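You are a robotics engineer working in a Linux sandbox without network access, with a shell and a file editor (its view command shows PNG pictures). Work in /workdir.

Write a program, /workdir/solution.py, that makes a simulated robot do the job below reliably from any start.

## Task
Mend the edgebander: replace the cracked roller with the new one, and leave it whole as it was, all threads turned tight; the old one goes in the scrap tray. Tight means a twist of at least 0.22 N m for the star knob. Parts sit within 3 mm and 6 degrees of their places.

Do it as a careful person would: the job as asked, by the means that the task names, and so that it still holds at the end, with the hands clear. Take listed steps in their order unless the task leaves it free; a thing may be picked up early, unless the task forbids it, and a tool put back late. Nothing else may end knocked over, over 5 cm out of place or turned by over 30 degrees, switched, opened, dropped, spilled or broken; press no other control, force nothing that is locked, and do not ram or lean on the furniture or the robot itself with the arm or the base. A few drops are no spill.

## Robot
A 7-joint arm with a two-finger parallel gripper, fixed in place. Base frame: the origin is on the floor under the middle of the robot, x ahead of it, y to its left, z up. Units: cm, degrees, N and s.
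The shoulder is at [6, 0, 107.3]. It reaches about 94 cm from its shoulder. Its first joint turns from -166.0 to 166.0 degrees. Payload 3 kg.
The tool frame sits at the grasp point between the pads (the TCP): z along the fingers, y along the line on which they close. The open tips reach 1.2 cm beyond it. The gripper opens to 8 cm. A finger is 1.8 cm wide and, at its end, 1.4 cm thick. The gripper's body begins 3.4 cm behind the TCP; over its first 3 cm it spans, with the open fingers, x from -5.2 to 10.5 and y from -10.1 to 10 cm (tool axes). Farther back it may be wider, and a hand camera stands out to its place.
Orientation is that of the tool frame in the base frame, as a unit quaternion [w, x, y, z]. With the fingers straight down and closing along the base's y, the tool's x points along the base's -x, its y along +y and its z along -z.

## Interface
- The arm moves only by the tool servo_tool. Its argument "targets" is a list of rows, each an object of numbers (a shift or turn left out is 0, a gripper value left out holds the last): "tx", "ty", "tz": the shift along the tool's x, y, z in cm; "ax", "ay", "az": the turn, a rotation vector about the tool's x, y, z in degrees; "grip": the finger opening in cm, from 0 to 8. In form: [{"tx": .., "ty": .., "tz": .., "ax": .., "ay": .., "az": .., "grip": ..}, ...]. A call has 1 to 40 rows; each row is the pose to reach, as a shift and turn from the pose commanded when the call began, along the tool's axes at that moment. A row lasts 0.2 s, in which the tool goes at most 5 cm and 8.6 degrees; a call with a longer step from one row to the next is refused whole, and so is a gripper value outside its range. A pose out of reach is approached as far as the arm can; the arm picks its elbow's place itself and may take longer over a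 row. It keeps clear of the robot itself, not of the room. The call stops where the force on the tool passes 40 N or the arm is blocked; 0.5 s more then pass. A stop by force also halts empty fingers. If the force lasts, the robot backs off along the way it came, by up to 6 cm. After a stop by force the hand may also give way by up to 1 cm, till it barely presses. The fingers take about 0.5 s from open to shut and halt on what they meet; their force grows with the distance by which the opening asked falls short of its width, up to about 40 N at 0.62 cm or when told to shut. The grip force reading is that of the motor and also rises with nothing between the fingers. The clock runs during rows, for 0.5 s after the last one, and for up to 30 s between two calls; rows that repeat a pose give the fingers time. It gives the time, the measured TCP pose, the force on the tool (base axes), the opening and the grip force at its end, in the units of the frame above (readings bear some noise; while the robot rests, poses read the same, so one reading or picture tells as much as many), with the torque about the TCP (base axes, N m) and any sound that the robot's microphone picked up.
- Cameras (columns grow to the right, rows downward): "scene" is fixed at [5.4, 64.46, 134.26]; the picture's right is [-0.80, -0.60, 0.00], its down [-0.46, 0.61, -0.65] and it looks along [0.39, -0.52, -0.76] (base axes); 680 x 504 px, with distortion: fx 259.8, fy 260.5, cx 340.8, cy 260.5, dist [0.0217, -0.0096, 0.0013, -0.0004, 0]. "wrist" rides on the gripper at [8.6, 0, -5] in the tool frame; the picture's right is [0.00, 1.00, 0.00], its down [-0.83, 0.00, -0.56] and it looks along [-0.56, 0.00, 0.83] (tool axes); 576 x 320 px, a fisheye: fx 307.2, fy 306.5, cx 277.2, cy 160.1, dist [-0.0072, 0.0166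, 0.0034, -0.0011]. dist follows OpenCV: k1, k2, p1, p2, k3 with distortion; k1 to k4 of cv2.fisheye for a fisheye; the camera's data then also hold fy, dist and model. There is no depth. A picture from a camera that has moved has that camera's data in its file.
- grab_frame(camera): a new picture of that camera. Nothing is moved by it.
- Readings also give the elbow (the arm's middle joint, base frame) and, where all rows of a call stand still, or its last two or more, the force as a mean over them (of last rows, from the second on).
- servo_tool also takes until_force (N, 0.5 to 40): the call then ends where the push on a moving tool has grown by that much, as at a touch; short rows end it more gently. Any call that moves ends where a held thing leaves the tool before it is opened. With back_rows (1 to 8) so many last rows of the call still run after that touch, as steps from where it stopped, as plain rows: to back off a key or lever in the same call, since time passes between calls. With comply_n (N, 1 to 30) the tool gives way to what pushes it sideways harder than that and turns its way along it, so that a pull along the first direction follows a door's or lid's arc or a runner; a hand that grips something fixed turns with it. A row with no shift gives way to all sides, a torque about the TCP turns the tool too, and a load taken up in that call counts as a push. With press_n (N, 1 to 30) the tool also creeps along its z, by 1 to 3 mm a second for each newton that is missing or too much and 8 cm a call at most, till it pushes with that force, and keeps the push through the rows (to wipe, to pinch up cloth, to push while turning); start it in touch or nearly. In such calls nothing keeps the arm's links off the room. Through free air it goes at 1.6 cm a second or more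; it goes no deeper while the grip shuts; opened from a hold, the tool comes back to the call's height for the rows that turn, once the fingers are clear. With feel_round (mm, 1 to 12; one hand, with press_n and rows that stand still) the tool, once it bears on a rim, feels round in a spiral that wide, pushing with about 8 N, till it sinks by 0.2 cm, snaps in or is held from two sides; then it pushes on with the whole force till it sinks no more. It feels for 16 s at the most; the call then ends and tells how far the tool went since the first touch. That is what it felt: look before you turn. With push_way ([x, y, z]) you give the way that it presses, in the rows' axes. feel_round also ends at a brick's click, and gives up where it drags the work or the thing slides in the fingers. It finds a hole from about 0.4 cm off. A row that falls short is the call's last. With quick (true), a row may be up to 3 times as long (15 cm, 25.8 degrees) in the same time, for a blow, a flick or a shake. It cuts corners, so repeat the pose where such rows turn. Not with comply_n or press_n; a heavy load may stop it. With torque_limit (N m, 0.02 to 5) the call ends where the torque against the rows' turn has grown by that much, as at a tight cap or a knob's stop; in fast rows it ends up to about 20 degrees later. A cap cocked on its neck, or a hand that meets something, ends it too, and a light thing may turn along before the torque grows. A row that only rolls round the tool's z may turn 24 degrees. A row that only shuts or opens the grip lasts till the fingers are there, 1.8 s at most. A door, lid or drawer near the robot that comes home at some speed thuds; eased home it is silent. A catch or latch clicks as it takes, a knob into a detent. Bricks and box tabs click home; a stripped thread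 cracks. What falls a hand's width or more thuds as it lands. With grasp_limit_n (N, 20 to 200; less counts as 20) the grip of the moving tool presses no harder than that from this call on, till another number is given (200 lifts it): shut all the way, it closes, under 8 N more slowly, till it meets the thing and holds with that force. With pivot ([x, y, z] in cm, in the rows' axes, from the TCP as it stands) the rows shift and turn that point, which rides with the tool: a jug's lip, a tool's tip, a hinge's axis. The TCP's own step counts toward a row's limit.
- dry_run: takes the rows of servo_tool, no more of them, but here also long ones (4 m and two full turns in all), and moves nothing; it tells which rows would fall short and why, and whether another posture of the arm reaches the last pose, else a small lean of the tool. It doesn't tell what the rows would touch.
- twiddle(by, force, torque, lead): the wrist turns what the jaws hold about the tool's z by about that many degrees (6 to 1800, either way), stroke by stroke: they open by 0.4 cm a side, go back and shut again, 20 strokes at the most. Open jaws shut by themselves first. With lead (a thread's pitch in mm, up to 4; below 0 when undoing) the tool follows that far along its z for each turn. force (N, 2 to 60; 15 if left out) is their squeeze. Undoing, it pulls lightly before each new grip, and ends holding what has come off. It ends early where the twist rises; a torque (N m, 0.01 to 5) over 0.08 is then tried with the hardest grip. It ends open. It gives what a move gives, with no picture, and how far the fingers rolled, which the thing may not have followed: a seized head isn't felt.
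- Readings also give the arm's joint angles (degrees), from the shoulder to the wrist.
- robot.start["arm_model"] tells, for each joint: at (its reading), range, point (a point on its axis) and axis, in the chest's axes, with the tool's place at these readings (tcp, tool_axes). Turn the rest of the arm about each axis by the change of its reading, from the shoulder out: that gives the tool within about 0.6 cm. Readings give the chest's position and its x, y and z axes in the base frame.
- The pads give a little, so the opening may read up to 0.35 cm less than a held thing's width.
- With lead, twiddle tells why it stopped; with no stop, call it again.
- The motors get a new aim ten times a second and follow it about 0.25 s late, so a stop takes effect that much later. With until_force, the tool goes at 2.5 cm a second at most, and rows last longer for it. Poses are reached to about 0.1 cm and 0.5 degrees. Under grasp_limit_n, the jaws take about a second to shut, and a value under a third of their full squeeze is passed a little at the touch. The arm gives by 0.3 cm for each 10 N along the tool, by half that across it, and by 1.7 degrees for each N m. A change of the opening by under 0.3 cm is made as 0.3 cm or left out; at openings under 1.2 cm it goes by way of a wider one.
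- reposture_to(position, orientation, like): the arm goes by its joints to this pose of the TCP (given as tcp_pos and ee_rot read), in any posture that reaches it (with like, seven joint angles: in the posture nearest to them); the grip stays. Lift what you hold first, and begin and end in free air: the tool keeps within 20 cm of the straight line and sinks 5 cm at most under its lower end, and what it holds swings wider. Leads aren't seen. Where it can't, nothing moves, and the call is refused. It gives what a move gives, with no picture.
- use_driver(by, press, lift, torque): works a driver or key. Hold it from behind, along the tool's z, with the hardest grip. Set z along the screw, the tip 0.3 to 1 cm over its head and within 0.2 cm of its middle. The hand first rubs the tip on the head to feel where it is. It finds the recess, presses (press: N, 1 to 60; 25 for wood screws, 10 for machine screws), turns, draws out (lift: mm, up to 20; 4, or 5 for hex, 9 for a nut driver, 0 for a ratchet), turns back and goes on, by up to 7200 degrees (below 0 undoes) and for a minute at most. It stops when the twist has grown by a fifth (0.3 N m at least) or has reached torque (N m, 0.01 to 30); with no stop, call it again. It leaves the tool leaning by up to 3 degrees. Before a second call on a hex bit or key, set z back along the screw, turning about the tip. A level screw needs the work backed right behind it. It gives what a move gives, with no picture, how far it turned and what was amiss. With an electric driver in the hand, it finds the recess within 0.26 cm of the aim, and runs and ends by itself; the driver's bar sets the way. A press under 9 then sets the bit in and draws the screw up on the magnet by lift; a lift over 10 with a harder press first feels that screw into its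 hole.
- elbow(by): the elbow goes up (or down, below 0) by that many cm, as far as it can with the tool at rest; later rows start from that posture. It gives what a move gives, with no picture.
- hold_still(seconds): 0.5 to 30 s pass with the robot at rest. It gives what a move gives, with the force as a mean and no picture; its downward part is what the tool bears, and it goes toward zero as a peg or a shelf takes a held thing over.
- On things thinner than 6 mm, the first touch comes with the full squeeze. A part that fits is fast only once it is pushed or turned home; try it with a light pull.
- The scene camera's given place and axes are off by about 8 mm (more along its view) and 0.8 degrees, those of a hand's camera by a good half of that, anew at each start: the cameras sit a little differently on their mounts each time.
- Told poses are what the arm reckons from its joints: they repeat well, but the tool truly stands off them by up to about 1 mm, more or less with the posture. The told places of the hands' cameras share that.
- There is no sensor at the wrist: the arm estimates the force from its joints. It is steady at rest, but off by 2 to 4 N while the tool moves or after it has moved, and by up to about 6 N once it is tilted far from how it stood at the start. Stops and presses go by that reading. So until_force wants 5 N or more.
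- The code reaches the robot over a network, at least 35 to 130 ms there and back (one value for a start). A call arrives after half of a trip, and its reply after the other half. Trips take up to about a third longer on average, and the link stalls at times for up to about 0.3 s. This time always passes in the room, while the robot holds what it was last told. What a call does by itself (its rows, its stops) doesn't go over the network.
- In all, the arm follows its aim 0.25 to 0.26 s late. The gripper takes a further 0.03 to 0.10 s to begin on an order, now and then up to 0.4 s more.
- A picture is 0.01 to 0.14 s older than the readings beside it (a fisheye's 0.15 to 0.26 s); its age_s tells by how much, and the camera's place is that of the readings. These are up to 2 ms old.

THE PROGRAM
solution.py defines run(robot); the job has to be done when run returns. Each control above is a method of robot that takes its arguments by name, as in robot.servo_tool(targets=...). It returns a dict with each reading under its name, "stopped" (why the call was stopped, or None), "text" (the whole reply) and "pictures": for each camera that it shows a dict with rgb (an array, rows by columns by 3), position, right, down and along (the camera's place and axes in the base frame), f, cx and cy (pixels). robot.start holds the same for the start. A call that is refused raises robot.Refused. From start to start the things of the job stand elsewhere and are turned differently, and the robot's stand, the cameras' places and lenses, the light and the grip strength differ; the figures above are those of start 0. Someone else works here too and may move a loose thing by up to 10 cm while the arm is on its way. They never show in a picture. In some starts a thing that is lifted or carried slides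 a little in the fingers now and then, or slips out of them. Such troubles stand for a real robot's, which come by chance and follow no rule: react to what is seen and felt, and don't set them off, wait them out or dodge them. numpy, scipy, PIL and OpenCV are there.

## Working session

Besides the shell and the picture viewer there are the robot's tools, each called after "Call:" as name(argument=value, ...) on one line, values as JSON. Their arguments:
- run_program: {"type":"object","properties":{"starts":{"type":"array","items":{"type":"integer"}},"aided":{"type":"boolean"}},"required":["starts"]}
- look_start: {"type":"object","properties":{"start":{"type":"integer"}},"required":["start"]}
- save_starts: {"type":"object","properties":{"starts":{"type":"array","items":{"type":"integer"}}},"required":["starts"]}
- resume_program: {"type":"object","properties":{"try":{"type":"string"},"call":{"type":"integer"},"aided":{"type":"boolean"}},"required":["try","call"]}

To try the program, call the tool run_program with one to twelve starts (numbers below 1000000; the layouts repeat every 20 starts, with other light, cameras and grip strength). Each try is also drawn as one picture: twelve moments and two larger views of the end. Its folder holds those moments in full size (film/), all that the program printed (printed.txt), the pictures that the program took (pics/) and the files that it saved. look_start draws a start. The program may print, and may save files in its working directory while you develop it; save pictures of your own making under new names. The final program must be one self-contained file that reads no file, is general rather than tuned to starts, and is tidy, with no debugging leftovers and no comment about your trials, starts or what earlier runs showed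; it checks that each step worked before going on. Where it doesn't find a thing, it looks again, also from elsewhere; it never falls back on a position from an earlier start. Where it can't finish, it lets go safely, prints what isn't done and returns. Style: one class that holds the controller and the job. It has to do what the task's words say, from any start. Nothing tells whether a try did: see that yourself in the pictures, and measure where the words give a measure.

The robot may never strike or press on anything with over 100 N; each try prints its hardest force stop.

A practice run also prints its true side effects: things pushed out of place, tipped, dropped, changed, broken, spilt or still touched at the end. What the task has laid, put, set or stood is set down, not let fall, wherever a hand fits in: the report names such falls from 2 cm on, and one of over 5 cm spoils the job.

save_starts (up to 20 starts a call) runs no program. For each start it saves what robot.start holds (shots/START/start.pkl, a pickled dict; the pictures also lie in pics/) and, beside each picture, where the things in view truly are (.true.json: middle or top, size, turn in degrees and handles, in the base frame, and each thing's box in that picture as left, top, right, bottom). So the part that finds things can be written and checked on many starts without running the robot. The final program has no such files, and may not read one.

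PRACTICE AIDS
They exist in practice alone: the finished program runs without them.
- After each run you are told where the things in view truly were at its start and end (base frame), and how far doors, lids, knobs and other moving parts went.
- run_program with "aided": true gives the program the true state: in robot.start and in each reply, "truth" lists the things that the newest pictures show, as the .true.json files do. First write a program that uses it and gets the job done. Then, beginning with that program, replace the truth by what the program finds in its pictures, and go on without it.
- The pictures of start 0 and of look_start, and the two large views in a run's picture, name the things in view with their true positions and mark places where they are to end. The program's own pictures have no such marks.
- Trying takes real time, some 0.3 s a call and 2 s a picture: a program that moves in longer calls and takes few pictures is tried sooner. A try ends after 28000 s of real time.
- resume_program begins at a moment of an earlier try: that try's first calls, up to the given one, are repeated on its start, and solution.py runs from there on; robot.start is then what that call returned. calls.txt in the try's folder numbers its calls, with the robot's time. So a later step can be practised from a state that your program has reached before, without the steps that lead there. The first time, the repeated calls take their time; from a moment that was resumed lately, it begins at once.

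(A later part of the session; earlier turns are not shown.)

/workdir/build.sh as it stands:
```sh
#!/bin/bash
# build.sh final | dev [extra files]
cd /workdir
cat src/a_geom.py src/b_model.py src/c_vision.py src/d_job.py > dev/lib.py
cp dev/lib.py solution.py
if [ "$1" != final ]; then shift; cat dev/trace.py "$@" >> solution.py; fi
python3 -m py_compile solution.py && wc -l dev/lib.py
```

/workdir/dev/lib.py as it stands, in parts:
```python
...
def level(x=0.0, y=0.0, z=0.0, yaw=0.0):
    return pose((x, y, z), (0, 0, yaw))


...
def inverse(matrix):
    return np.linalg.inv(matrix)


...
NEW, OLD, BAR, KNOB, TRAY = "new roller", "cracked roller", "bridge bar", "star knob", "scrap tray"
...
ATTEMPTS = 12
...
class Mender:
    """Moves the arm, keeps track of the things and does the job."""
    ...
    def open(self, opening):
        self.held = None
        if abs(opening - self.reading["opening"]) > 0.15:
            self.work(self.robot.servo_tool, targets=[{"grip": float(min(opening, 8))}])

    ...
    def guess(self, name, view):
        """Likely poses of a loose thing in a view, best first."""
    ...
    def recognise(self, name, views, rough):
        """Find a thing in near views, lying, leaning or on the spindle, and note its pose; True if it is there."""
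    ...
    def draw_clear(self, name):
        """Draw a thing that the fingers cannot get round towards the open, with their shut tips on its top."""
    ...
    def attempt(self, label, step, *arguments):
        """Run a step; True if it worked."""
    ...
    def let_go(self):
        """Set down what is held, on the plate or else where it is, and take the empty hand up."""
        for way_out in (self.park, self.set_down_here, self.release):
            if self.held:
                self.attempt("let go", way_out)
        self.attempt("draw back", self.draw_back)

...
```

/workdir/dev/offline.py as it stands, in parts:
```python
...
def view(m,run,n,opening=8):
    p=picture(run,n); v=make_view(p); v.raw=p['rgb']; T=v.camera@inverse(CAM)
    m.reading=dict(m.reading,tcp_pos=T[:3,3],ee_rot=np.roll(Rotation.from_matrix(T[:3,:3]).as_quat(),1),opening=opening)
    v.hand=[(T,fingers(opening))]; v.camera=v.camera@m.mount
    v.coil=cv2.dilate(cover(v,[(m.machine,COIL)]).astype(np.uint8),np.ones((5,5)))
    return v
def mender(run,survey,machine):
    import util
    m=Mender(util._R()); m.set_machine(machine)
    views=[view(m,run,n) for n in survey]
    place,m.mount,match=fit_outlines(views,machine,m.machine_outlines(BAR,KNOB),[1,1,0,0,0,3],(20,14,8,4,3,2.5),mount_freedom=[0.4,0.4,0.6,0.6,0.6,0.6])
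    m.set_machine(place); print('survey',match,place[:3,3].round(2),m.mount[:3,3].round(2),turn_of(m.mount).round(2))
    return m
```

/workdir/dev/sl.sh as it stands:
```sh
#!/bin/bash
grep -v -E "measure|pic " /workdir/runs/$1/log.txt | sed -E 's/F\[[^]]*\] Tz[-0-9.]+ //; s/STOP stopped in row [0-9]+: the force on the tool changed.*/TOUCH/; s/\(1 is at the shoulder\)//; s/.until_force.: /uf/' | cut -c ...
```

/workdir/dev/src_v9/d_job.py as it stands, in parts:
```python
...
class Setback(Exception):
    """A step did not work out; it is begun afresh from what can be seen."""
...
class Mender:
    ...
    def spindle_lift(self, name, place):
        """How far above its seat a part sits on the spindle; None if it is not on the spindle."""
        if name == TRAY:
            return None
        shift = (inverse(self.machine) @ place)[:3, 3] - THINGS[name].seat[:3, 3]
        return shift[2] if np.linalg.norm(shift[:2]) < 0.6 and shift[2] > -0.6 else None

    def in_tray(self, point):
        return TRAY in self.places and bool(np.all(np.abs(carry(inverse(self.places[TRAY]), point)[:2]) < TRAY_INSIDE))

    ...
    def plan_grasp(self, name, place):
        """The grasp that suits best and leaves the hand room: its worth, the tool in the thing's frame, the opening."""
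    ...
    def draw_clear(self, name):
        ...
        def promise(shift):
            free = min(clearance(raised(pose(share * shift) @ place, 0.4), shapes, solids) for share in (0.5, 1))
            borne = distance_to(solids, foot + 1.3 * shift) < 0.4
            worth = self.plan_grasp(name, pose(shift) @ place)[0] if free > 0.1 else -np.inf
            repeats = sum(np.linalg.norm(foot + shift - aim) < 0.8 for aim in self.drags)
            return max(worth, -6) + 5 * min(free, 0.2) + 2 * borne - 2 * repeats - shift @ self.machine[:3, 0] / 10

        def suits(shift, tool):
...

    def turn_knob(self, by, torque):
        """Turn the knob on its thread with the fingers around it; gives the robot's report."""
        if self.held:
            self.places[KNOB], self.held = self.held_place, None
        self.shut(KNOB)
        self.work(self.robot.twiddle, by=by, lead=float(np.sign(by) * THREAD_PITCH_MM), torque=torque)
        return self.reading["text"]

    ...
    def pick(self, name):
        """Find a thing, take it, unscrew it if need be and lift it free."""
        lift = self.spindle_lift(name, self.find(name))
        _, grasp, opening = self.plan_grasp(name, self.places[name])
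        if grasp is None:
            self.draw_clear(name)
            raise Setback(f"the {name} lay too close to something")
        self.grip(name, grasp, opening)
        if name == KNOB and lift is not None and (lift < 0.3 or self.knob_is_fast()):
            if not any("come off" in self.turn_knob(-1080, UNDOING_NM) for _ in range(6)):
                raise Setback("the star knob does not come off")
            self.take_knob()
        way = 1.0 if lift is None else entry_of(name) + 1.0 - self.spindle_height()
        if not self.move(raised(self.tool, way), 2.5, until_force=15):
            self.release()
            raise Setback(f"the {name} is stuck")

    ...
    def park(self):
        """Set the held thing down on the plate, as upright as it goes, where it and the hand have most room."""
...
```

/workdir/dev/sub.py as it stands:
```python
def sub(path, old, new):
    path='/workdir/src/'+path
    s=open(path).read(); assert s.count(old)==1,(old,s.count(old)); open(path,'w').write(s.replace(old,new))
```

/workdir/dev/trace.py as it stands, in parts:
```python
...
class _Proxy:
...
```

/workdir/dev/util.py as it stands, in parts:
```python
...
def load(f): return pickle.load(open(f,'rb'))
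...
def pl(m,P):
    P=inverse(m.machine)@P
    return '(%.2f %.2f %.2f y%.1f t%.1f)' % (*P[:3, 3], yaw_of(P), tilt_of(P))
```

View /tmp/g.png

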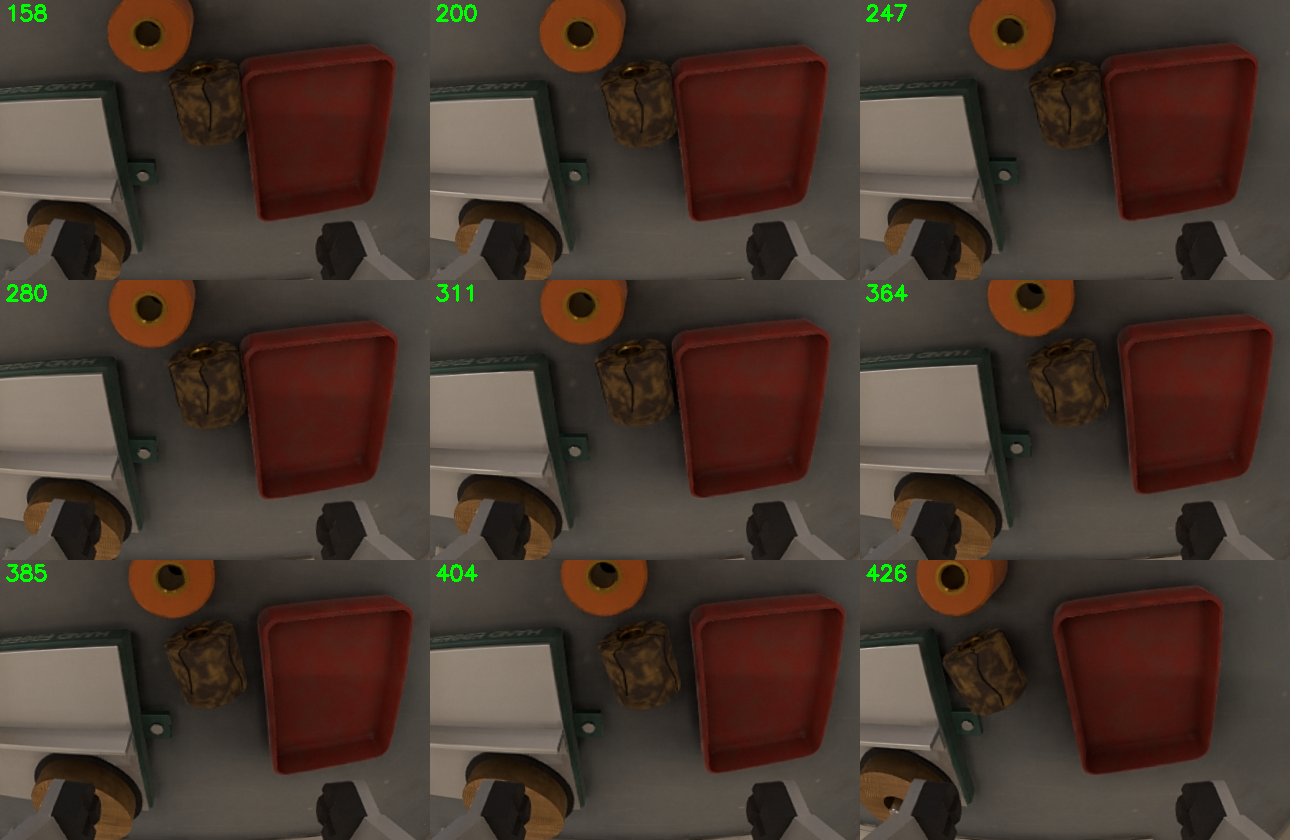

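```bash
cd /workdir && cat > /tmp/t2.py <<'E'
import sys; sys.path.insert(0,'/workdir/dev')
from offline import *
import pickle
run='109_start29183'
m=mender(run,(8,12,14,17,19,23),level(38.6,37.2,76.4,45))
m.places={}
v=view(m,run,93); print(m.recognise(KNOB,[v],m.machine@level(-6.2,-9.5,1.15)), pl(m,m.places[KNOB]))
v=view(m,run,120); print(m.recognise(BAR,[v],m.machine@level(-6.2,12,0.5)), pl(m,m.places[BAR]))
vs=[view(m,run,n) for n in (156,158)]
print(m.recognise(NEW,vs,level(14.6,43.3,76.1)), m.recognise(TRAY,vs,level(12.7,56.7,75.4,-34)))
print(m.recognise(OLD,vs,m.guess(OLD,vs[1])[0]))
for k,p in m.places.items(): print(k,pl(m,p),(inverse(m.machine)@p)[:3,2].round(2))
r=lambda a:'np.array(%s)'%np.round(a,7).tolist()
d=pickle.load(open('/workdir/shots/3/start.pkl','rb'))
open('/workdir/dev/res291.py','w').write(f'''
def run(robot):
    m = Mender(_Proxy(robot)); _M[0] = m
    m.machine, m.mount = {r(m.machine)}, {r(m.mount)}
    m.places = {{{", ".join(f"{k!r}: {r(v)}" for k,v in m.places.items())}}}
    m.reading = dict(robot.start)
    robot.start.update({ {k:d[k] for k in ('tcp_pos','ee_rot','joint angles')} })
    for k in range(ATTEMPTS):
        if m.attempt("old", m.scrap_old_roller): print("IN TRAY after", k + 1); break
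        m.let_go()
''')
m.travel=lambda *a:None; m.feel=lambda *a:False; m.go=lambda *a:None
for k in range(8):
    m.draw_clear(OLD); print('drag', (m.machine[:3,:3].T@(m.drags[-1]-m.places[OLD][:3,3]))[:2].round(1))
E
python /tmp/t2.py
```

```text
survey 0.930401159980667 [38.59 37.11 76.4 ] [-0.04  0.07 -0.05] [-0.32 -0.05 -0.11]Traceback (most recent call last):
  File "/tmp/t2.py", line 7, in <module>
    v=view(m,run,93); print(m.recognise(KNOB,[v],m.machine@level(-6.2,-9.5,1.15)), pl(m,m.places[KNOB]))
                                                                                        ~~~~~~~~^^^^^^
KeyError: 'star knob'
```

```bash
cd /workdir && sed -i 's/view(m,run,93)/view(m,run,89)/' /tmp/t2.py && python /tmp/t2.py
```

```text
survey 0.930401159980667 [38.59 37.11 76.4 ] [-0.04  0.07 -0.05] [-0.32 -0.05 -0.11]
True (-6.31 -9.54 1.12 y-30.5 t0.0)
True (-6.16 3.98 0.47 y-20.3 t0.0)
True True
True
star knob (-6.31 -9.54 1.12 y-30.5 t0.0) [0. 0. 1.]
bridge bar (-6.16 3.98 0.47 y-20.3 t0.0) [0. 0. 1.]
new roller (-12.66 21.31 -0.30 y-45.0 t0.0) [0. 0. 1.]
scrap tray (-4.39 32.16 -1.04 y10.6 t0.0) [0. 0. 1.]
cracked roller (-7.85 24.34 -0.33 y10.7 t90.0) [0.98 0.19 0.  ]
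drag [ 2.5 -2.5]
drag [3.5 0. ]
drag [1.8 0. ]
drag [ 2.5 -2.5]
drag [3.5 0. ]
drag [1.8 0. ]
drag [-0.  -1.8]
drag [-0.  -3.5]
```

```bash
cd /workdir/dev && python - <<'E'
from sub import sub
sub('d_job.py','''            return max(worth, -6) + 5 * min(free, 0.2) + 2 * borne - 2 * repeats - shift @ self.machine[:3, 0] / 10
''','''            skid = abs(shift @ place[:3, 2]) if name in (NEW, OLD) else 0     # a lying roller would rather roll
            to_rear = shift @ self.machine[:3, 0]
            return max(worth, -6) + 5 * min(free, 0.2) + 2 * borne - 2 * repeats - 2 * skid - to_rear / 10
''')
E
cd /workdir && ./build.sh final && python /tmp/t2.py | tail -8 && ./build.sh dev dev/res291.py
```

```text
1287 dev/lib.py
drag [-0.  -1.8]
drag [ 2.5 -2.5]
drag [-0.  -3.5]
drag [1.8 0. ]
drag [ 1.3 -1.3]
drag [-0.  -1.8]
drag [ 2.5 -2.5]
drag [-0.  -3.5]
1287 dev/lib.py
```

Call:
resume_program(try="109_start29183", call=137)

```text
start 29183: the program ran to its end; ended at 716 s after 432 calls; force stops 7, the hardest at 40 N; side effects: none; picture: runs/110_start29183/film.png
truly, at the start (base frame, cm): roller middle [14.6, 43.3, 76.1], turned -104.0 degrees; bridge bar middle [40.4, 39.0, 81.6], turned -45.0 degrees; star knob middle [38.6, 37.2, 83.2], turned -45.0 degrees; cracked roller middle [38.6, 37.2, 78.9], turned -45.0 degrees; scrap top [12.7, 56.7, 74.4], turned -124.0 degrees; screw foot middle [48.3, 17.5, 75.6], turned -45.0 degrees; screw foot middle [54.3, 23.5, 75.6], turned -45.0 degrees; screw foot middle [60.3, 29.5, 75.6], turned -45.0 degrees
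truly, at the end (base frame, cm): roller middle [14.6, 43.3, 76.1], turned -104.0 degrees; bridge bar middle [31.4, 35.7, 76.9], turned -65.0 degrees; star knob middle [40.9, 25.9, 77.5], turned -75.0 degrees; cracked roller middle [16.8, 48.2, 76.1], turned -33.0 degrees; scrap top [12.7, 56.7, 74.4], turned -124.0 degrees; scrap tray middle [12.7, 56.7, 75.4], turned -124.0 degrees; edgebander leaflet middle [46.2, 68.5, 87.3], turned -43.0 degrees; screw foot middle [48.3, 17.5, 75.6], turned -45.0 degrees
Setback in the step 'old': the cracked roller lay too close to something.
Setback in the step 'old': the cracked roller lay too close to something.
Setback in the step 'old': the cracked roller lay too close to something.
Setback in the step 'old': the cracked roller lay too close to something.
Setback in the step 'old': the cracked roller lay too close to something.
Setback in the step 'old': the cracked roller lay too close to something.
Setback in the step 'old': the cracked roller lay too close to something.
Setback in the step 'old': the cracked roller lay too close to something.
Setback in the step 'old': the cracked roller lay too close to something.
Setback in the step 'old': the cracked roller lay too close to something.
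Setback in the step 'old': the cracked roller lay too close to something.
Setback in the step 'old': the cracked roller lay too close to something.
```

```bash
cd /workdir && grep -E "press_n|uf6|'until_force': 6|plan_grasp|measure cracked" runs/110_start29183/log.txt | sed -E "s/F\[[^]]*\] Tz[-0-9.]+ q \[[^]]*\]//; s/\{'press_n[^}]*\}/DRAG/; s/STOP stopped in row [0-9]+: the force on the tool changed.*/TOUCH/; s/STOP stopped in row ([0-9]+): the force on the tool passed.*/40N row \1/; s/.'until_force': 6.0.//; s/ +/ /g; s/measure cracked roller/AT/; s/#[0-9]+ servo t[0-9]+//" | grep -v plan_grasp | uniq | awk '/AT/{a=$0; next} /TOUCH/{t=$0; next} {print a " |" t " |" $0}' | cut -c1-190
```

```text
 AT 0.91 (-7.80 24.34 -0.35 y0.0 t90.0) |  (-7.81 24.38 2.90 y-0.1 t0.1) o0.00 TOUCH |  DRAG (-7.72 24.31 2.92 y0.0 t0.1) o0.00 40N row 3
 AT 0.93 (-7.72 24.31 -0.38 y0.0 t90.0) |  (-7.82 24.38 2.92 y0.0 t0.4) o0.00 TOUCH |  DRAG (-7.52 22.56 3.03 y0.0 t0.5) o0.00 
 AT 0.94 (-7.63 23.17 -0.28 y10.3 t90.0) |  (-7.58 23.19 2.92 y-0.1 t0.3) o0.00 TOUCH |  DRAG (-7.51 21.39 2.98 y-0.1 t0.3) o0.00 
 AT 0.93 (-7.69 22.43 -0.29 y9.6 t90.0) |  (-7.65 22.43 2.90 y0.2 t0.1) o0.00 TOUCH |  DRAG (-7.45 22.48 2.94 y0.2 t0.0) o0.00 40N row 4
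 AT 0.96 (-7.59 22.13 -0.31 y10.1 t90.0) |  (-7.54 22.16 2.89 y-0.1 t0.2) o0.00 TOUCH |  DRAG (-7.48 23.61 3.02 y-0.1 t0.0) o0.00 40N row 6
 AT 0.92 (-7.60 23.28 -0.33 y10.1 t90.0) |  (-7.56 23.30 2.93 y-0.1 t0.1) o0.00 TOUCH |  DRAG (-7.34 23.05 2.91 y-0.2 t0.2) o0.00 40N row 4
 AT 0.92 (-7.58 23.28 -0.36 y10.3 t90.0) |  (-7.54 23.32 2.92 y-0.1 t0.1) o0.00 TOUCH |  DRAG (-7.12 22.99 3.02 y-0.2 t0.1) o0.00 40N row 4
 AT 0.93 (-7.48 23.28 -0.36 y10.5 t90.0) |  (-7.43 23.25 2.93 y0.2 t0.1) o0.00 TOUCH |  DRAG (-6.91 23.27 2.99 y0.3 t0.1) o0.00 40N row 4
 AT 0.91 (-7.38 23.26 -0.36 y10.3 t90.0) |  (-7.33 23.26 2.92 y-0.3 t0.1) o0.00 TOUCH |  DRAG (-7.14 21.51 3.02 y-0.3 t0.2) o0.00 
 AT 0.91 (-7.47 22.50 -0.30 y10.0 t90.0) |  (-7.49 22.46 2.94 y0.0 t0.2) o0.00 TOUCH |  DRAG (-6.25 21.29 3.23 y0.2 t0.3) o0.00 
 AT 0.91 (-7.16 22.15 -0.30 y10.7 t90.0) |  (-7.08 22.22 2.92 y0.0 t0.1) o0.00 TOUCH |  DRAG (-6.99 20.39 2.99 y0.1 t0.1) o0.00 40N row 8
 AT 0.85 (-7.24 21.02 -0.30 y10.9 t90.0) |  (-7.24 20.92 2.91 y0.0 t0.2) o0.00 TOUCH |  DRAG (-8.21 22.35 3.36 y0.0 t0.9) o0.00 
```

```bash
cd /workdir && cp dev/src_v9/*.py src/ && cd dev && python - <<'E'
from sub import sub
sub('d_job.py','''    def turn_knob(self, by, torque):
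''','''    def make_room(self, name):
        """Park a loose part that keeps the fingers from a thing; if there is none, draw the thing clear."""
        for other, place in list(self.places.items()):
            if other not in (name, TRAY) and self.spindle_lift(other, place) is None and not self.in_tray(place[:3, 3]):
                del self.places[other]
                in_the_way = self.plan_grasp(name, self.places[name])[1] is not None
                self.places[other] = place
                if in_the_way and self.plan_grasp(other, place)[1] is not None:
                    self.pick(other)
                    return self.park()
        self.draw_clear(name)

    def turn_knob(self, by, torque):
''')
sub('d_job.py','''            self.draw_clear(name)
            raise Setback(f"the {name} lay too close to something")
''','''            self.make_room(name)
            raise Setback(f"the {name} lay too close to something")
''')
E
cd /workdir && awk '{ if (length($0) > 120) print FILENAME": "FNR }' src/*.py; cat >> dev/res291.py <<'E'
    for step in [(m.fit, NEW), (m.fit, BAR)]:
        for k in range(ATTEMPTS):
            if m.attempt("fit", *step): print("FITTED after", k + 1); break
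            m.let_go()
E
./build.sh dev dev/res291.py
```

```text
1297 dev/lib.py
```

Call:
resume_program(try="109_start29183", call=137)

```text
start 29183: the program ran to its end; ended at 739 s after 265 calls; force stops 0; side effects: none; picture: runs/111_start29183/film.png
truly, at the start (base frame, cm): roller middle [14.6, 43.3, 76.1], turned -104.0 degrees; bridge bar middle [40.4, 39.0, 81.6], turned -45.0 degrees; star knob middle [38.6, 37.2, 83.2], turned -45.0 degrees; cracked roller middle [38.6, 37.2, 78.9], turned -45.0 degrees; scrap top [12.7, 56.7, 74.4], turned -124.0 degrees; screw foot middle [48.3, 17.5, 75.6], turned -45.0 degrees; screw foot middle [54.3, 23.5, 75.6], turned -45.0 degrees; screw foot middle [60.3, 29.5, 75.6], turned -45.0 degrees
truly, at the end (base frame, cm): roller middle [38.6, 37.2, 78.9], turned -105.0 degrees; bridge bar middle [40.3, 39.0, 81.6], turned -45.0 degrees; star knob middle [40.9, 25.9, 77.5], turned -75.0 degrees; cracked roller middle [12.7, 56.7, 76.4], turned -136.0 degrees; scrap top [12.7, 56.7, 74.4], turned -124.0 degrees; screw foot middle [54.3, 23.5, 75.6], turned -45.0 degrees; screw foot middle [60.3, 29.5, 75.6], turned -45.0 degrees; screw foot middle [48.3, 17.5, 75.6], turned -45.0 degrees; screw foot middle [66.3, 35.5, 75.6], turned -45.0 degrees; edgebander leaflet middle [46.2, 68.5, 87.3], turned -43.0 degrees; leg socket middle [60.2, 17.5, 75.7], turned -47.0 degrees; leg socket middle [66.3, 23.5, 75.7], turned -43.0 degrees; leg socket middle [54.2, 11.5, 75.7], turned -51.0 degrees; scrap tray middle [12.7, 56.7, 75.4], turned -124.0 degrees; leg socket middle [72.3, 29.6, 75.7], turned -39.0 degrees
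Setback in the step 'old': the cracked roller lay too close to something.
IN TRAY after 2
FITTED after 1
Setback in the step 'fit': the bridge bar slipped out of the fingers.
Setback in the step 'fit': the arm does not reach.
Setback in the step 'fit': the bridge bar slipped out of the fingers.
FITTED after 4
```

```bash
cd /workdir && grep -v -E "measure|pic |dry " runs/111_start29183/log.txt | sed -E 's/F\[[^]]*\] Tz[-0-9.]+ //; s/STOP stopped in row [0-9]+: the force on the tool changed.*/TOUCH/; s/.until_force.: /uf/; s/ +/ /g; s/servo //' | awk '/^fit \[bridge/{p=1} p' | grep -E -B3 "SETBACK|plan_grasp|set_down" | grep -v -E "^--" | cut -c1-175 | head -48
```

```text
 #111 t516 (-6.13 3.92 11.01 y-0.1 t0.1) o7.99 q [16, 4, 37, 150, -5, 27, 13] 
pick [bridge bar]
find [bridge bar]
 plan_grasp [(-6.13 4.01 1.34 y-20.3 t0.0) 5.20]
thread_onto_spindle []
 #124 t534 {uf15} (-6.06 4.03 9.87 y-20.2 t0.3) o3.13 q [18, 6, 35, 149, -8, 26, 35] 
 #126 t536 (1.80 0.27 9.93 y-1.5 t0.4) o3.20 q [16, 17, 32, 134, -16, 32, 17] 
SETBACK in thread_onto_spindle : the bridge bar slipped out of the fingers
pick [bridge bar]
find [bridge bar]
 #140 t555 (-3.03 2.87 10.98 y0.0 t0.1) o7.99 q [16, 9, 35, 144, -10, 29, 15] 
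 plan_grasp [(-4.95 2.35 1.74 y15.4 t30.0) 5.11]
 #146 t562 {uf10} (-4.93 2.38 7.30 y15.5 t29.7) o5.11 q [38, 17, 10, 161, -10, -26, -4] 
 #148 t564 {uf8} (-4.83 2.37 4.22 y15.5 t30.1) o5.11 q [40, 24, 8, 158, -7, -32, -7] 
 #150 t566 {uf8} (-4.75 2.43 3.08 y15.5 t30.1) o5.11 q [33, 27, 16, 158, 0, -33, -15] 
SETBACK in pick : the arm does not reach
 #153 t573 (-2.82 2.99 11.06 y0.4 t0.2) o7.99 q [19, 8, 32, 144, -10, 29, 14] 
pick [bridge bar]
find [bridge bar]
 plan_grasp [(-6.11 2.04 1.58 y15.4 t15.0) 5.11]
 #167 t589 (-6.06 2.07 1.59 y15.6 t15.0) o3.06 q [44, 22, 4, 155, -10, -12, -2] 
 #168 t590 {uf15} (-6.05 2.10 2.55 y15.5 t15.0) o3.06 q [43, 20, 5, 156, -11, -10, -2] 
park []
set_down [(-6.20 4.00 1.40 y-45.1 t39.0)]
 #171 t593 (-6.01 2.06 6.07 y15.6 t15.0) o3.20 q [35, 13, 12, 157, -12, -4, -1] 
SETBACK in set_down : the bridge bar slipped out of the fingers
find [bridge bar]
 #181 t607 (-1.88 3.22 13.89 y-0.1 t0.0) o7.99 q [6, 6, 46, 141, -8, 34, 14] 
 #182 t608 (-1.91 3.16 11.01 y0.3 t0.1) o7.99 q [5, 12, 45, 141, -17, 31, 20] 
 plan_grasp [(-5.72 2.14 1.52 y14.5 t15.0) 4.98]
 #195 t624 (-5.64 2.21 1.62 y15.1 t15.1) o0.97 q [52, 23, -8, 152, -37, -12, 22] 
 #196 t625 {uf15} (-5.60 2.16 2.54 y15.1 t15.0) o0.97 q [49, 21, -6, 152, -38, -10, 22] 
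park []
set_down [(-6.20 8.00 1.69 y-135.5 t114.8)]
 #209 t650 (-6.27 3.86 11.09 y0.0 t0.3) o7.99 q [57, 3, -2, 150, 0, 27, 10] 
 #211 t651 (-6.18 12.00 11.05 y-0.2 t0.1) o7.99 q [62, 6, 3, 146, 0, 28, 20] 
 recognise bridge bar (-6.74 8.39 0.48 y52.6 t0.0)
 plan_grasp [(-6.74 8.39 1.56 y52.6 t22.0) 5.20]
 #225 t670 (-6.78 8.39 1.63 y52.9 t22.0) o3.13 q [63, 24, 0, 134, -19, 42, -18] 
 #226 t671 {uf15} (-6.83 8.38 2.55 y52.9 t22.0) o3.13 q [63, 22, 1, 134, -18, 43, -19] 
park []
set_down [(-6.20 4.00 0.50 y134.8 t0.1)]
 #237 t695 (-6.21 4.07 10.96 y68.1 t11.3) o7.99 q [56, 5, 0, 145, -15, 38, -44] 
 #238 t698 (-6.18 4.02 11.04 y33.7 t5.6) o7.99 q [55, 4, 0, 146, -4, 35, -20] 
 #239 t700 (-6.10 4.08 11.04 y0.0 t0.4) o7.99 q [55, 3, -1, 150, 0, 27, 9] 
 plan_grasp [(-6.36 4.09 1.35 y-44.3 t0.0) 5.20]
```

```bash
cd /workdir && ./build.sh final && cp solution.py dev/final_v10.py && mkdir -p dev/src_v10 && cp src/*.py dev/src_v10/ && md5sum solution.py && diff dev/final_v9.py solution.py; grep -n -i -E "open\(['\"]|pickle|truth|_log|start [0-9]" solution.py
```

```text
1297 dev/lib.py
b0a0a7999ac040228c7f43ba0b7b855f  solution.py
1028a1029,1040
>     def make_room(self, name):
>         """Park a loose part that keeps the fingers from a thing; if there is none, draw the thing clear."""
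>         for other, place in list(self.places.items()):
>             if other not in (name, TRAY) and self.spindle_lift(other, place) is None and not self.in_tray(place[:3, 3]):
>                 del self.places[other]
>                 in_the_way = self.plan_grasp(name, self.places[name])[1] is not None
>                 self.places[other] = place
>                 if in_the_way and self.plan_grasp(other, place)[1] is not None:
>                     self.pick(other)
>                     return self.park()
>         self.draw_clear(name)
> 
1073c1085
<             self.draw_clear(name)
---
>             self.make_room(name)
```

Call:
run_program(starts=[61344,172905,283466,394027,405588,516149,627710,738271,849832,950393,81954,192515])

```text
start 61344: the program ran to its end; ended at 688 s after 243 calls; force stops 0; side effects: none; picture: runs/112_start61344/film.png
truly, at the start (base frame, cm): roller middle [53.2, -28.9, 76.1], turned 127.0 degrees; bridge bar middle [35.4, -43.9, 81.6], turned -135.0 degrees; star knob middle [33.7, -42.1, 83.2], turned -135.0 degrees; cracked roller middle [33.7, -42.1, 78.9], turned -135.0 degrees; scrap top [62.2, -14.1, 74.4], turned -135.0 degrees; scrap tray middle [62.2, -14.1, 75.4], turned -135.0 degrees
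truly, at the end (base frame, cm): roller middle [33.6, -42.2, 78.9], turned 131.0 degrees; bridge bar middle [35.5, -43.9, 81.6], turned -135.0 degrees; star knob middle [33.7, -42.1, 83.2], turned -21.0 degrees; cracked roller middle [62.2, -14.0, 76.5], turned -135.0 degrees; scrap top [62.2, -14.1, 74.4], turned -135.0 degrees; scrap tray middle [62.2, -14.1, 75.4], turned -135.0 degrees; edgebander leaflet middle [73.8, -46.5, 87.3], turned -116.0 degrees
Setback in the step 'fit the new roller': the new roller is no longer where it was.
The edgebander is mended.

start 172905: the program ran to its end; ended at 693 s after 232 calls; force stops 0; side effects: none; picture: runs/112_start172905/film.png
truly, at the start (base frame, cm): roller middle [24.3, 54.0, 76.1], turned -152.0 degrees; bridge bar middle [47.4, 46.1, 81.6], turned -45.0 degrees; star knob middle [45.7, 44.3, 83.2], turned -45.0 degrees; cracked roller middle [45.7, 44.3, 78.9], turned -45.0 degrees; scrap top [15.9, 63.4, 74.4], turned 171.0 degrees; screw foot middle [55.4, 24.6, 75.6], turned -45.0 degrees; leg socket middle [61.3, 18.6, 75.7], turned -51.0 degrees; screw foot middle [61.4, 30.6, 75.6], turned -45.0 degrees; leg socket middle [67.3, 24.6, 75.7], turned -47.0 degrees; screw foot middle [67.4, 36.6, 75.6], turned -45.0 degrees; leg socket middle [73.3, 30.6, 75.7], turned -43.0 degrees
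truly, at the end (base frame, cm): roller middle [45.6, 44.3, 78.9], turned -122.0 degrees; bridge bar middle [47.4, 46.1, 81.6], turned -45.0 degrees; star knob middle [45.7, 44.3, 83.2], turned 72.0 degrees; cracked roller middle [15.8, 63.3, 76.5], turned -50.0 degrees; scrap top [15.9, 63.4, 74.4], turned 171.0 degrees; scrap tray middle [15.9, 63.4, 75.4], turned 171.0 degrees
The edgebander is mended.

start 283466: the program ran to its end; ended at 719 s after 231 calls; force stops 1, the hardest at 40 N; side effects: none; picture: runs/112_start283466/film.png
truly, at the start (base frame, cm): roller middle [23.1, 58.7, 76.1], turned -168.0 degrees; bridge bar middle [43.9, 42.5, 81.6], turned -45.0 degrees; star knob middle [42.1, 40.7, 83.2], turned -45.0 degrees; cracked roller middle [42.1, 40.7, 78.9], turned -45.0 degrees; scrap top [14.1, 69.3, 74.4], turned -45.0 degrees; screw foot middle [51.8, 21.0, 75.6], turned -45.0 degrees; screw foot middle [57.8, 27.0, 75.6], turned -45.0 degrees; screw foot middle [63.8, 33.0, 75.6], turned -45.0 degrees; leg socket middle [57.8, 15.1, 75.7], turned -51.0 degrees; leg socket middle [63.8, 21.1, 75.7], turned -47.0 degrees
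truly, at the end (base frame, cm): roller middle [42.1, 40.7, 78.9], turned -169.0 degrees; bridge bar middle [43.8, 42.5, 81.6], turned -45.0 degrees; star knob middle [42.1, 40.7, 83.2], turned 129.0 degrees; cracked roller middle [14.1, 69.3, 76.5], turned -45.0 degrees; scrap top [14.1, 69.3, 74.4], turned -45.0 degrees; scrap tray middle [14.1, 69.3, 75.4], turned -45.0 degrees; edgebander leaflet middle [36.8, 76.4, 87.3], turned -50.0 degrees
The edgebander is mended.

start 394027: the program ran to its end; ended at 726 s after 266 calls; force stops 0; side effects: none; picture: runs/112_start394027/film.png
truly, at the start (base frame, cm): roller middle [29.4, 49.7, 76.1], turned -14.0 degrees; bridge bar middle [51.0, 35.4, 81.6], turned -45.0 degrees; star knob middle [49.2, 33.7, 83.2], turned -45.0 degrees; cracked roller middle [49.2, 33.7, 78.9], turned -45.0 degrees; scrap top [21.2, 62.2, 74.4], turned -45.0 degrees; edgebander leaflet middle [55.5, 59.0, 87.3], turned -43.0 degrees; screw foot middle [58.9, 13.9, 75.6], turned -45.0 degrees; screw foot middle [64.9, 19.9, 75.6], turned -45.0 degrees
truly, at the end (base frame, cm): roller middle [49.2, 33.6, 78.9], turned -14.0 degrees; bridge bar middle [51.0, 35.4, 81.6], turned -45.0 degrees; star knob middle [49.2, 33.7, 83.2], turned 107.0 degrees; cracked roller middle [21.0, 62.2, 76.5], turned -50.0 degrees; scrap top [21.2, 62.2, 74.4], turned -45.0 degrees; scrap tray middle [21.2, 62.2, 75.4], turned -45.0 degrees; edgebander leaflet middle [55.5, 59.0, 87.3], turned -43.0 degrees
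Setback in the step 'screw the star knob tight': the star knob is no longer where it was.
The edgebander is mended.

start 405588: the program ran to its end; ended at 715 s after 260 calls; force stops 0; side effects: none; picture: runs/112_start405588/film.png
truly, at the start (base frame, cm): roller middle [60.2, 17.1, 76.1], turned 44.0 degrees; bridge bar middle [66.1, -11.0, 81.6], turned -90.0 degrees; star knob middle [63.6, -11.0, 83.2], turned -90.0 degrees; cracked roller middle [63.6, -11.0, 78.9], turned -90.0 degrees; scrap top [64.0, 29.0, 74.4], turned -90.0 degrees; screw foot middle [56.5, -31.8, 75.6], turned -90.0 degrees; leg socket middle [56.5, -40.2, 75.7], turned -96.0 degrees; screw foot middle [65.0, -31.8, 75.6], turned -90.0 degrees; leg socket middle [65.0, -40.2, 75.7], turned -92.0 degrees; screw foot middle [73.5, -31.8, 75.6], turned -90.0 degrees; leg socket middle [73.5, -40.2, 75.7], turned -88.0 degrees
truly, at the end (base frame, cm): roller middle [63.6, -11.0, 78.9], turned 45.0 degrees; bridge bar middle [66.1, -11.0, 81.6], turned -90.0 degrees; star knob middle [63.6, -11.0, 83.2], turned 30.0 degrees; cracked roller middle [64.0, 29.0, 76.5], turned -90.0 degrees; scrap top [64.0, 29.0, 74.4], turned -90.0 degrees; scrap tray middle [64.0, 29.0, 75.4], turned -90.0 degrees; edgebander leaflet middle [97.8, 19.1, 87.3], turned -84.0 degrees
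Setback in the step 'fit the bridge bar': the bridge bar slipped out of the fingers.
The edgebander is mended.

start 516149: the program ran to its end; ended at 676 s after 228 calls; force stops 0; side effects: none; picture: runs/112_start516149/film.png
truly, at the start (base frame, cm): roller middle [39.7, 58.5, 76.1], turned -85.0 degrees; bridge bar middle [54.5, 39.0, 81.6], turned -45.0 degrees; star knob middle [52.8, 37.2, 83.2], turned -45.0 degrees; cracked roller middle [52.8, 37.2, 78.9], turned -45.0 degrees; scrap top [24.7, 65.8, 74.4], turned -45.0 degrees; screw foot middle [62.4, 17.5, 75.6], turned -45.0 degrees; screw foot middle [68.4, 23.5, 75.6], turned -45.0 degrees; leg socket middle [68.4, 11.5, 75.7], turned -51.0 degrees; screw foot middle [74.5, 29.5, 75.6], turned -45.0 degrees
truly, at the end (base frame, cm): roller middle [52.8, 37.2, 78.9], turned -85.0 degrees; bridge bar middle [54.5, 38.9, 81.6], turned -45.0 degrees; star knob middle [52.7, 37.2, 83.2], turned 133.0 degrees; cracked roller middle [24.7, 65.8, 76.5], turned -45.0 degrees; scrap top [24.7, 65.8, 74.4], turned -45.0 degrees; scrap tray middle [24.7, 65.8, 75.4], turned -45.0 degrees; edgebander leaflet middle [54.6, 73.6, 87.3], turned -38.0 degrees
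The edgebander is mended.

start 627710: the program ran to its end; ended at 757 s after 270 calls; force stops 0; side effects: none; picture: runs/112_start627710/film.png
truly, at the start (base frame, cm): roller middle [39.7, 67.9, 76.1], turned -3.0 degrees; bridge bar middle [47.4, 46.0, 81.6], turned -45.0 degrees; star knob middle [45.7, 44.3, 83.2], turned -45.0 degrees; cracked roller middle [45.7, 44.3, 78.9], turned -45.0 degrees; scrap top [17.7, 72.8, 74.4], turned -45.0 degrees
truly, at the end (base frame, cm): roller middle [45.7, 44.3, 78.9], turned -3.0 degrees; bridge bar middle [47.4, 46.0, 81.6], turned -44.0 degrees; star knob middle [45.7, 44.3, 83.2], turned 106.0 degrees; cracked roller middle [17.6, 72.9, 76.5], turned -45.0 degrees; scrap top [17.7, 72.9, 74.4], turned -45.0 degrees; scrap tray middle [17.7, 72.9, 75.4], turned -45.0 degrees; edgebander leaflet middle [58.5, 77.2, 87.3], turned -32.0 degrees
Setback in the step 'screw the star knob tight': the star knob is no longer where it was.
The edgebander is mended.

start 738271: the program ran to its end; ended at 826 s after 310 calls; force stops 0; side effects: none; picture: runs/112_start738271/film.png
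truly, at the start (base frame, cm): roller middle [-0.5, 56.4, 76.1], turned 128.0 degrees; bridge bar middle [33.3, 39.0, 81.6], turned -45.0 degrees; star knob middle [31.5, 37.2, 83.2], turned -45.0 degrees; cracked roller middle [31.5, 37.2, 78.9], turned -45.0 degrees; scrap top [3.5, 65.8, 74.4], turned -45.0 degrees; screw foot middle [47.2, 23.5, 75.6], turned -45.0 degrees; screw foot middle [53.2, 29.5, 75.6], turned -45.0 degrees; screw foot middle [41.2, 17.5, 75.6], turned -45.0 degrees; screw foot middle [59.3, 35.5, 75.6], turned -45.0 degrees; leg socket middle [53.2, 17.5, 75.7], turned -47.0 degrees; leg socket middle [59.2, 23.5, 75.7], turned -43.0 degrees; leg socket middle [47.2, 11.5, 75.7], turned -51.0 degrees; edgebander leaflet middle [41.2, 70.5, 87.3], turned -62.0 degrees
truly, at the end (base frame, cm): roller middle [31.5, 37.2, 78.9], turned 42.0 degrees; bridge bar middle [33.3, 38.9, 81.6], turned -45.0 degrees; star knob middle [31.5, 37.2, 83.2], turned 73.0 degrees; cracked roller middle [3.6, 65.7, 76.5], turned -45.0 degrees; scrap top [3.5, 65.8, 74.4], turned -45.0 degrees; scrap tray middle [3.5, 65.8, 75.4], turned -45.0 degrees; edgebander leaflet middle [41.2, 70.5, 87.3], turned -62.0 degrees
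Setback in the step 'fit the new roller': the new roller slipped out of the fingers.
The edgebander is mended.

start 849832: the program ran to its end; ended at 689 s after 227 calls; force stops 0; side effects: none; picture: runs/112_start849832/film.png
truly, at the start (base frame, cm): roller middle [20.5, 55.4, 76.1], turned 50.0 degrees; bridge bar middle [51.0, 42.5, 81.6], turned -45.0 degrees; star knob middle [49.2, 40.7, 83.2], turned -45.0 degrees; cracked roller middle [49.2, 40.7, 78.9], turned -45.0 degrees; scrap top [31.6, 65.4, 74.4], turned 154.0 degrees; scrap tray middle [31.6, 65.4, 75.4], turned 154.0 degrees
truly, at the end (base frame, cm): roller middle [49.2, 40.8, 78.9], turned 50.0 degrees; bridge bar middle [51.0, 42.5, 81.6], turned -45.0 degrees; cracked roller middle [31.6, 65.5, 76.5], turned -45.0 degrees; scrap top [31.6, 65.4, 74.4], turned 154.0 degrees; scrap tray middle [31.6, 65.4, 75.4], turned 154.0 degrees; edgebander leaflet middle [48.1, 81.8, 87.3], turned -58.0 degrees
The edgebander is mended.

start 950393: the program ran to its end; ended at 677 s after 223 calls; force stops 0; side effects: none; picture: runs/112_start950393/film.png
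truly, at the start (base frame, cm): roller middle [19.9, 46.4, 76.1], turned 120.0 degrees; bridge bar middle [47.4, 39.0, 81.6], turned -45.0 degrees; star knob middle [45.7, 37.2, 83.2], turned -45.0 degrees; cracked roller middle [45.7, 37.2, 78.9], turned -45.0 degrees; scrap top [17.7, 65.8, 74.4], turned -45.0 degrees; screw foot middle [61.4, 23.5, 75.6], turned -45.0 degrees; screw foot middle [55.4, 17.5, 75.6], turned -45.0 degrees; edgebander leaflet middle [55.2, 67.8, 87.3], turned -39.0 degrees; screw foot middle [67.4, 29.5, 75.6], turned -45.0 degrees; screw foot middle [73.4, 35.5, 75.6], turned -45.0 degrees; leg socket middle [67.3, 17.5, 75.7], turned -47.0 degrees; leg socket middle [61.3, 11.5, 75.7], turned -51.0 degrees
truly, at the end (base frame, cm): roller middle [45.6, 37.2, 78.9], turned 120.0 degrees; bridge bar middle [47.5, 38.9, 81.6], turned -45.0 degrees; star knob middle [45.7, 37.2, 83.2], turned 134.0 degrees; cracked roller middle [17.7, 65.8, 76.5], turned -45.0 degrees; scrap top [17.7, 65.8, 74.4], turned -45.0 degrees; scrap tray middle [17.7, 65.8, 75.4], turned -45.0 degrees; edgebander leaflet middle [55.2, 67.8, 87.3], turned -39.0 degrees
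The edgebander is mended.

start 81954: the program ran to its end; ended at 695 s after 237 calls; force stops 0; side effects: none; picture: runs/112_start81954/film.png
truly, at the start (base frame, cm): roller middle [29.7, 42.9, 76.1], turned -10.0 degrees; bridge bar middle [47.4, 24.8, 81.6], turned -45.0 degrees; star knob middle [45.7, 23.1, 83.2], turned -45.0 degrees; cracked roller middle [45.7, 23.1, 78.9], turned -45.0 degrees; scrap top [17.7, 51.6, 74.4], turned -45.0 degrees; edgebander leaflet middle [42.1, 59.2, 87.3], turned -53.0 degrees; scrap tray middle [17.7, 51.6, 75.4], turned -45.0 degrees
truly, at the end (base frame, cm): roller middle [45.7, 23.0, 78.9], turned -10.0 degrees; bridge bar middle [47.5, 24.8, 81.6], turned -45.0 degrees; star knob middle [45.7, 23.1, 83.2], turned 70.0 degrees; cracked roller middle [17.7, 51.7, 76.5], turned -45.0 degrees; scrap top [17.7, 51.6, 74.4], turned -45.0 degrees; scrap tray middle [17.7, 51.6, 75.4], turned -45.0 degrees; edgebander leaflet middle [42.1, 59.2, 87.3], turned -53.0 degrees
Setback in the step 'screw the star knob tight': the star knob is no longer where it was.
The edgebander is mended.

start 192515: the program ran to its end; ended at 684 s after 230 calls; force stops 1, the hardest at 40 N; side effects: none; picture: runs/112_start192515/film.png
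truly, at the start (base frame, cm): roller middle [13.6, 53.7, 76.1], turned 152.0 degrees; bridge bar middle [43.9, 42.5, 81.6], turned -45.0 degrees; star knob middle [42.1, 40.7, 83.2], turned -45.0 degrees; cracked roller middle [42.1, 40.7, 78.9], turned -45.0 degrees; scrap top [25.4, 60.7, 74.4], turned 10.0 degrees; scrap tray middle [25.4, 60.7, 75.4], turned 10.0 degrees
truly, at the end (base frame, cm): roller middle [42.1, 40.7, 78.9], turned 152.0 degrees; bridge bar middle [43.9, 42.5, 81.6], turned -45.0 degrees; star knob middle [42.1, 40.7, 83.2], turned 133.0 degrees; cracked roller middle [25.5, 60.8, 76.5], turned -45.0 degrees; scrap top [25.4, 60.8, 74.4], turned 10.0 degrees; scrap tray middle [25.4, 60.8, 75.4], turned 10.0 degrees; edgebander leaflet middle [50.3, 72.0, 87.3], turned -29.0 degrees
The edgebander is mended.
```

```bash
cd /workdir && md5sum solution.py dev/final_v10.py && ls runs | tail -15 && ls runs/112_start849832 && ls runs/112_start849832/pics | tail -8 && cat runs/112_start849832/printed.txt | tail -20
```

```text
b0a0a7999ac040228c7f43ba0b7b855f  solution.py
b0a0a7999ac040228c7f43ba0b7b855f  dev/final_v10.py
109_start954622
110_start29183
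111_start29183
112_start172905
112_start192515
112_start283466
112_start394027
112_start405588
112_start516149
112_start61344
112_start627710
112_start738271
112_start81954
112_start849832
112_start950393
calls.txt
film
film.png
pics
printed.txt
solution.py
230_wrist.json
230_wrist.png
251_wrist.json
251_wrist.png
254_wrist.json
254_wrist.png
255_wrist.json
255_wrist.png
The edgebander is mended.
```

View /workdir/runs/112_start849832/film.png

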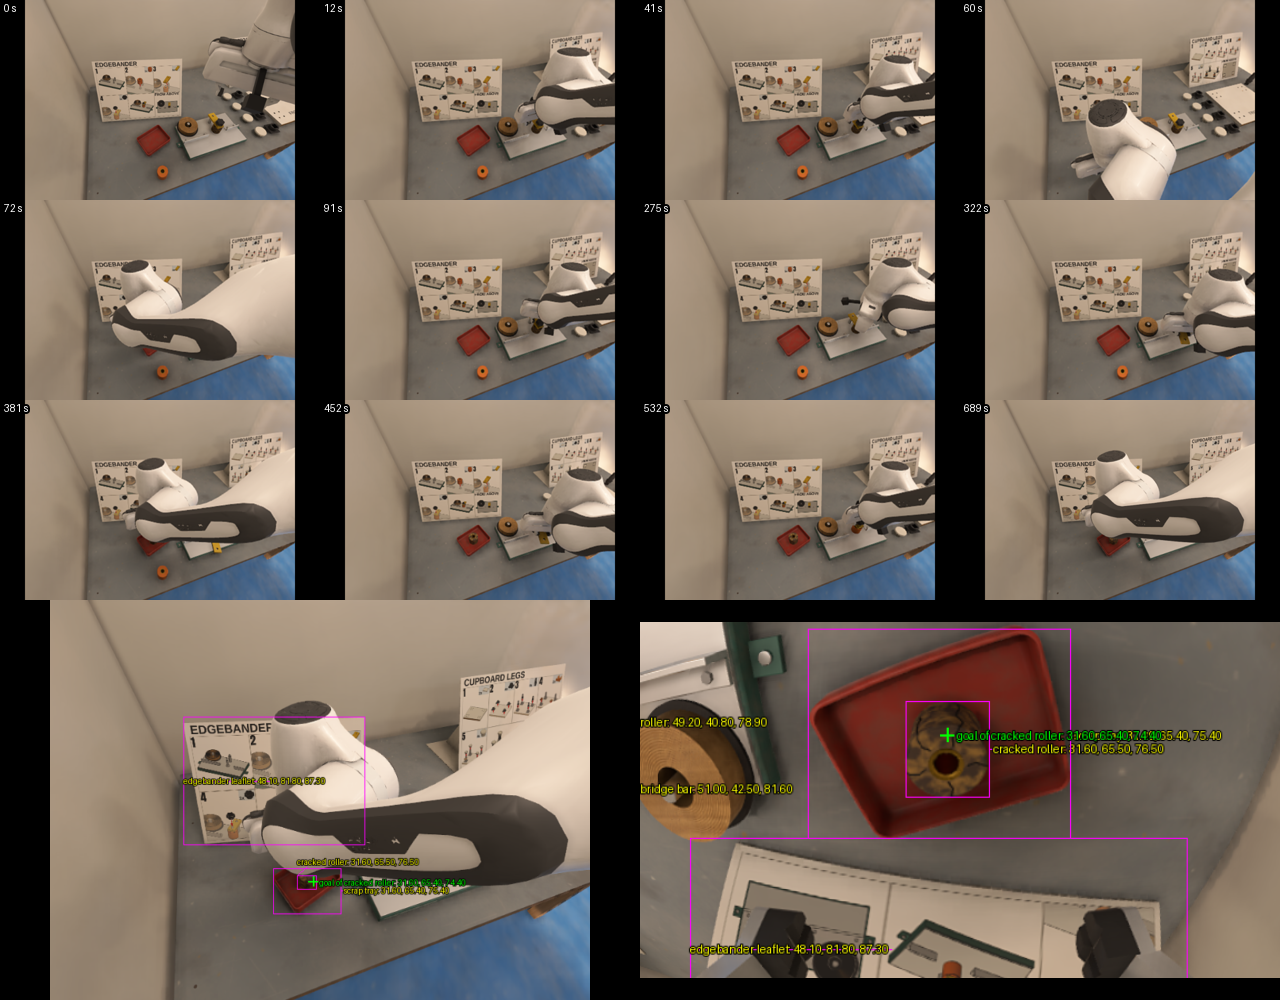

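```bash
cd /workdir && python3 -c "
from PIL import Image
ims=[Image.open('runs/112_start849832/pics/%s_wrist.png'%n) for n in ('230','251','254','255')]
W,H=ims[0].size
o=Image.new('RGB',(2*W,2*H))
for i,m in enumerate(ims): o.paste(m,((i%2)*W,(i//2)*H))
o.save('/tmp/last849832.png')
"; tail -32 runs/112_start849832/calls.txt | cut -c1-220
```

```text
196 479.5 s grab_frame
197 482.2 s servo_tool
198 483.2 s servo_tool
199 484.2 s servo_tool
200 485.2 s servo_tool
201 487.0 s servo_tool
202 488.3 s servo_tool
203 492.1 s servo_tool
204 494.7 s servo_tool
205 494.8 s grab_frame
206 496.4 s servo_tool
207 497.3 s servo_tool
208 498.3 s servo_tool
209 501.4 s servo_tool
210 502.4 s servo_tool
211 531.8 s twiddle
212 538.4 s servo_tool
213 539.8 s servo_tool
214 540.8 s servo_tool
215 542.2 s servo_tool
216 606.7 s twiddle
217 608.4 s servo_tool
218 675.8 s twiddle
219 679.4 s servo_tool
220 680.4 s servo_tool
221 682.2 s servo_tool
222 682.3 s grab_frame
223 685.4 s servo_tool
224 686.8 s servo_tool
225 686.9 s grab_frame
226 687.1 s grab_frame
227 689.0 s servo_tool
```

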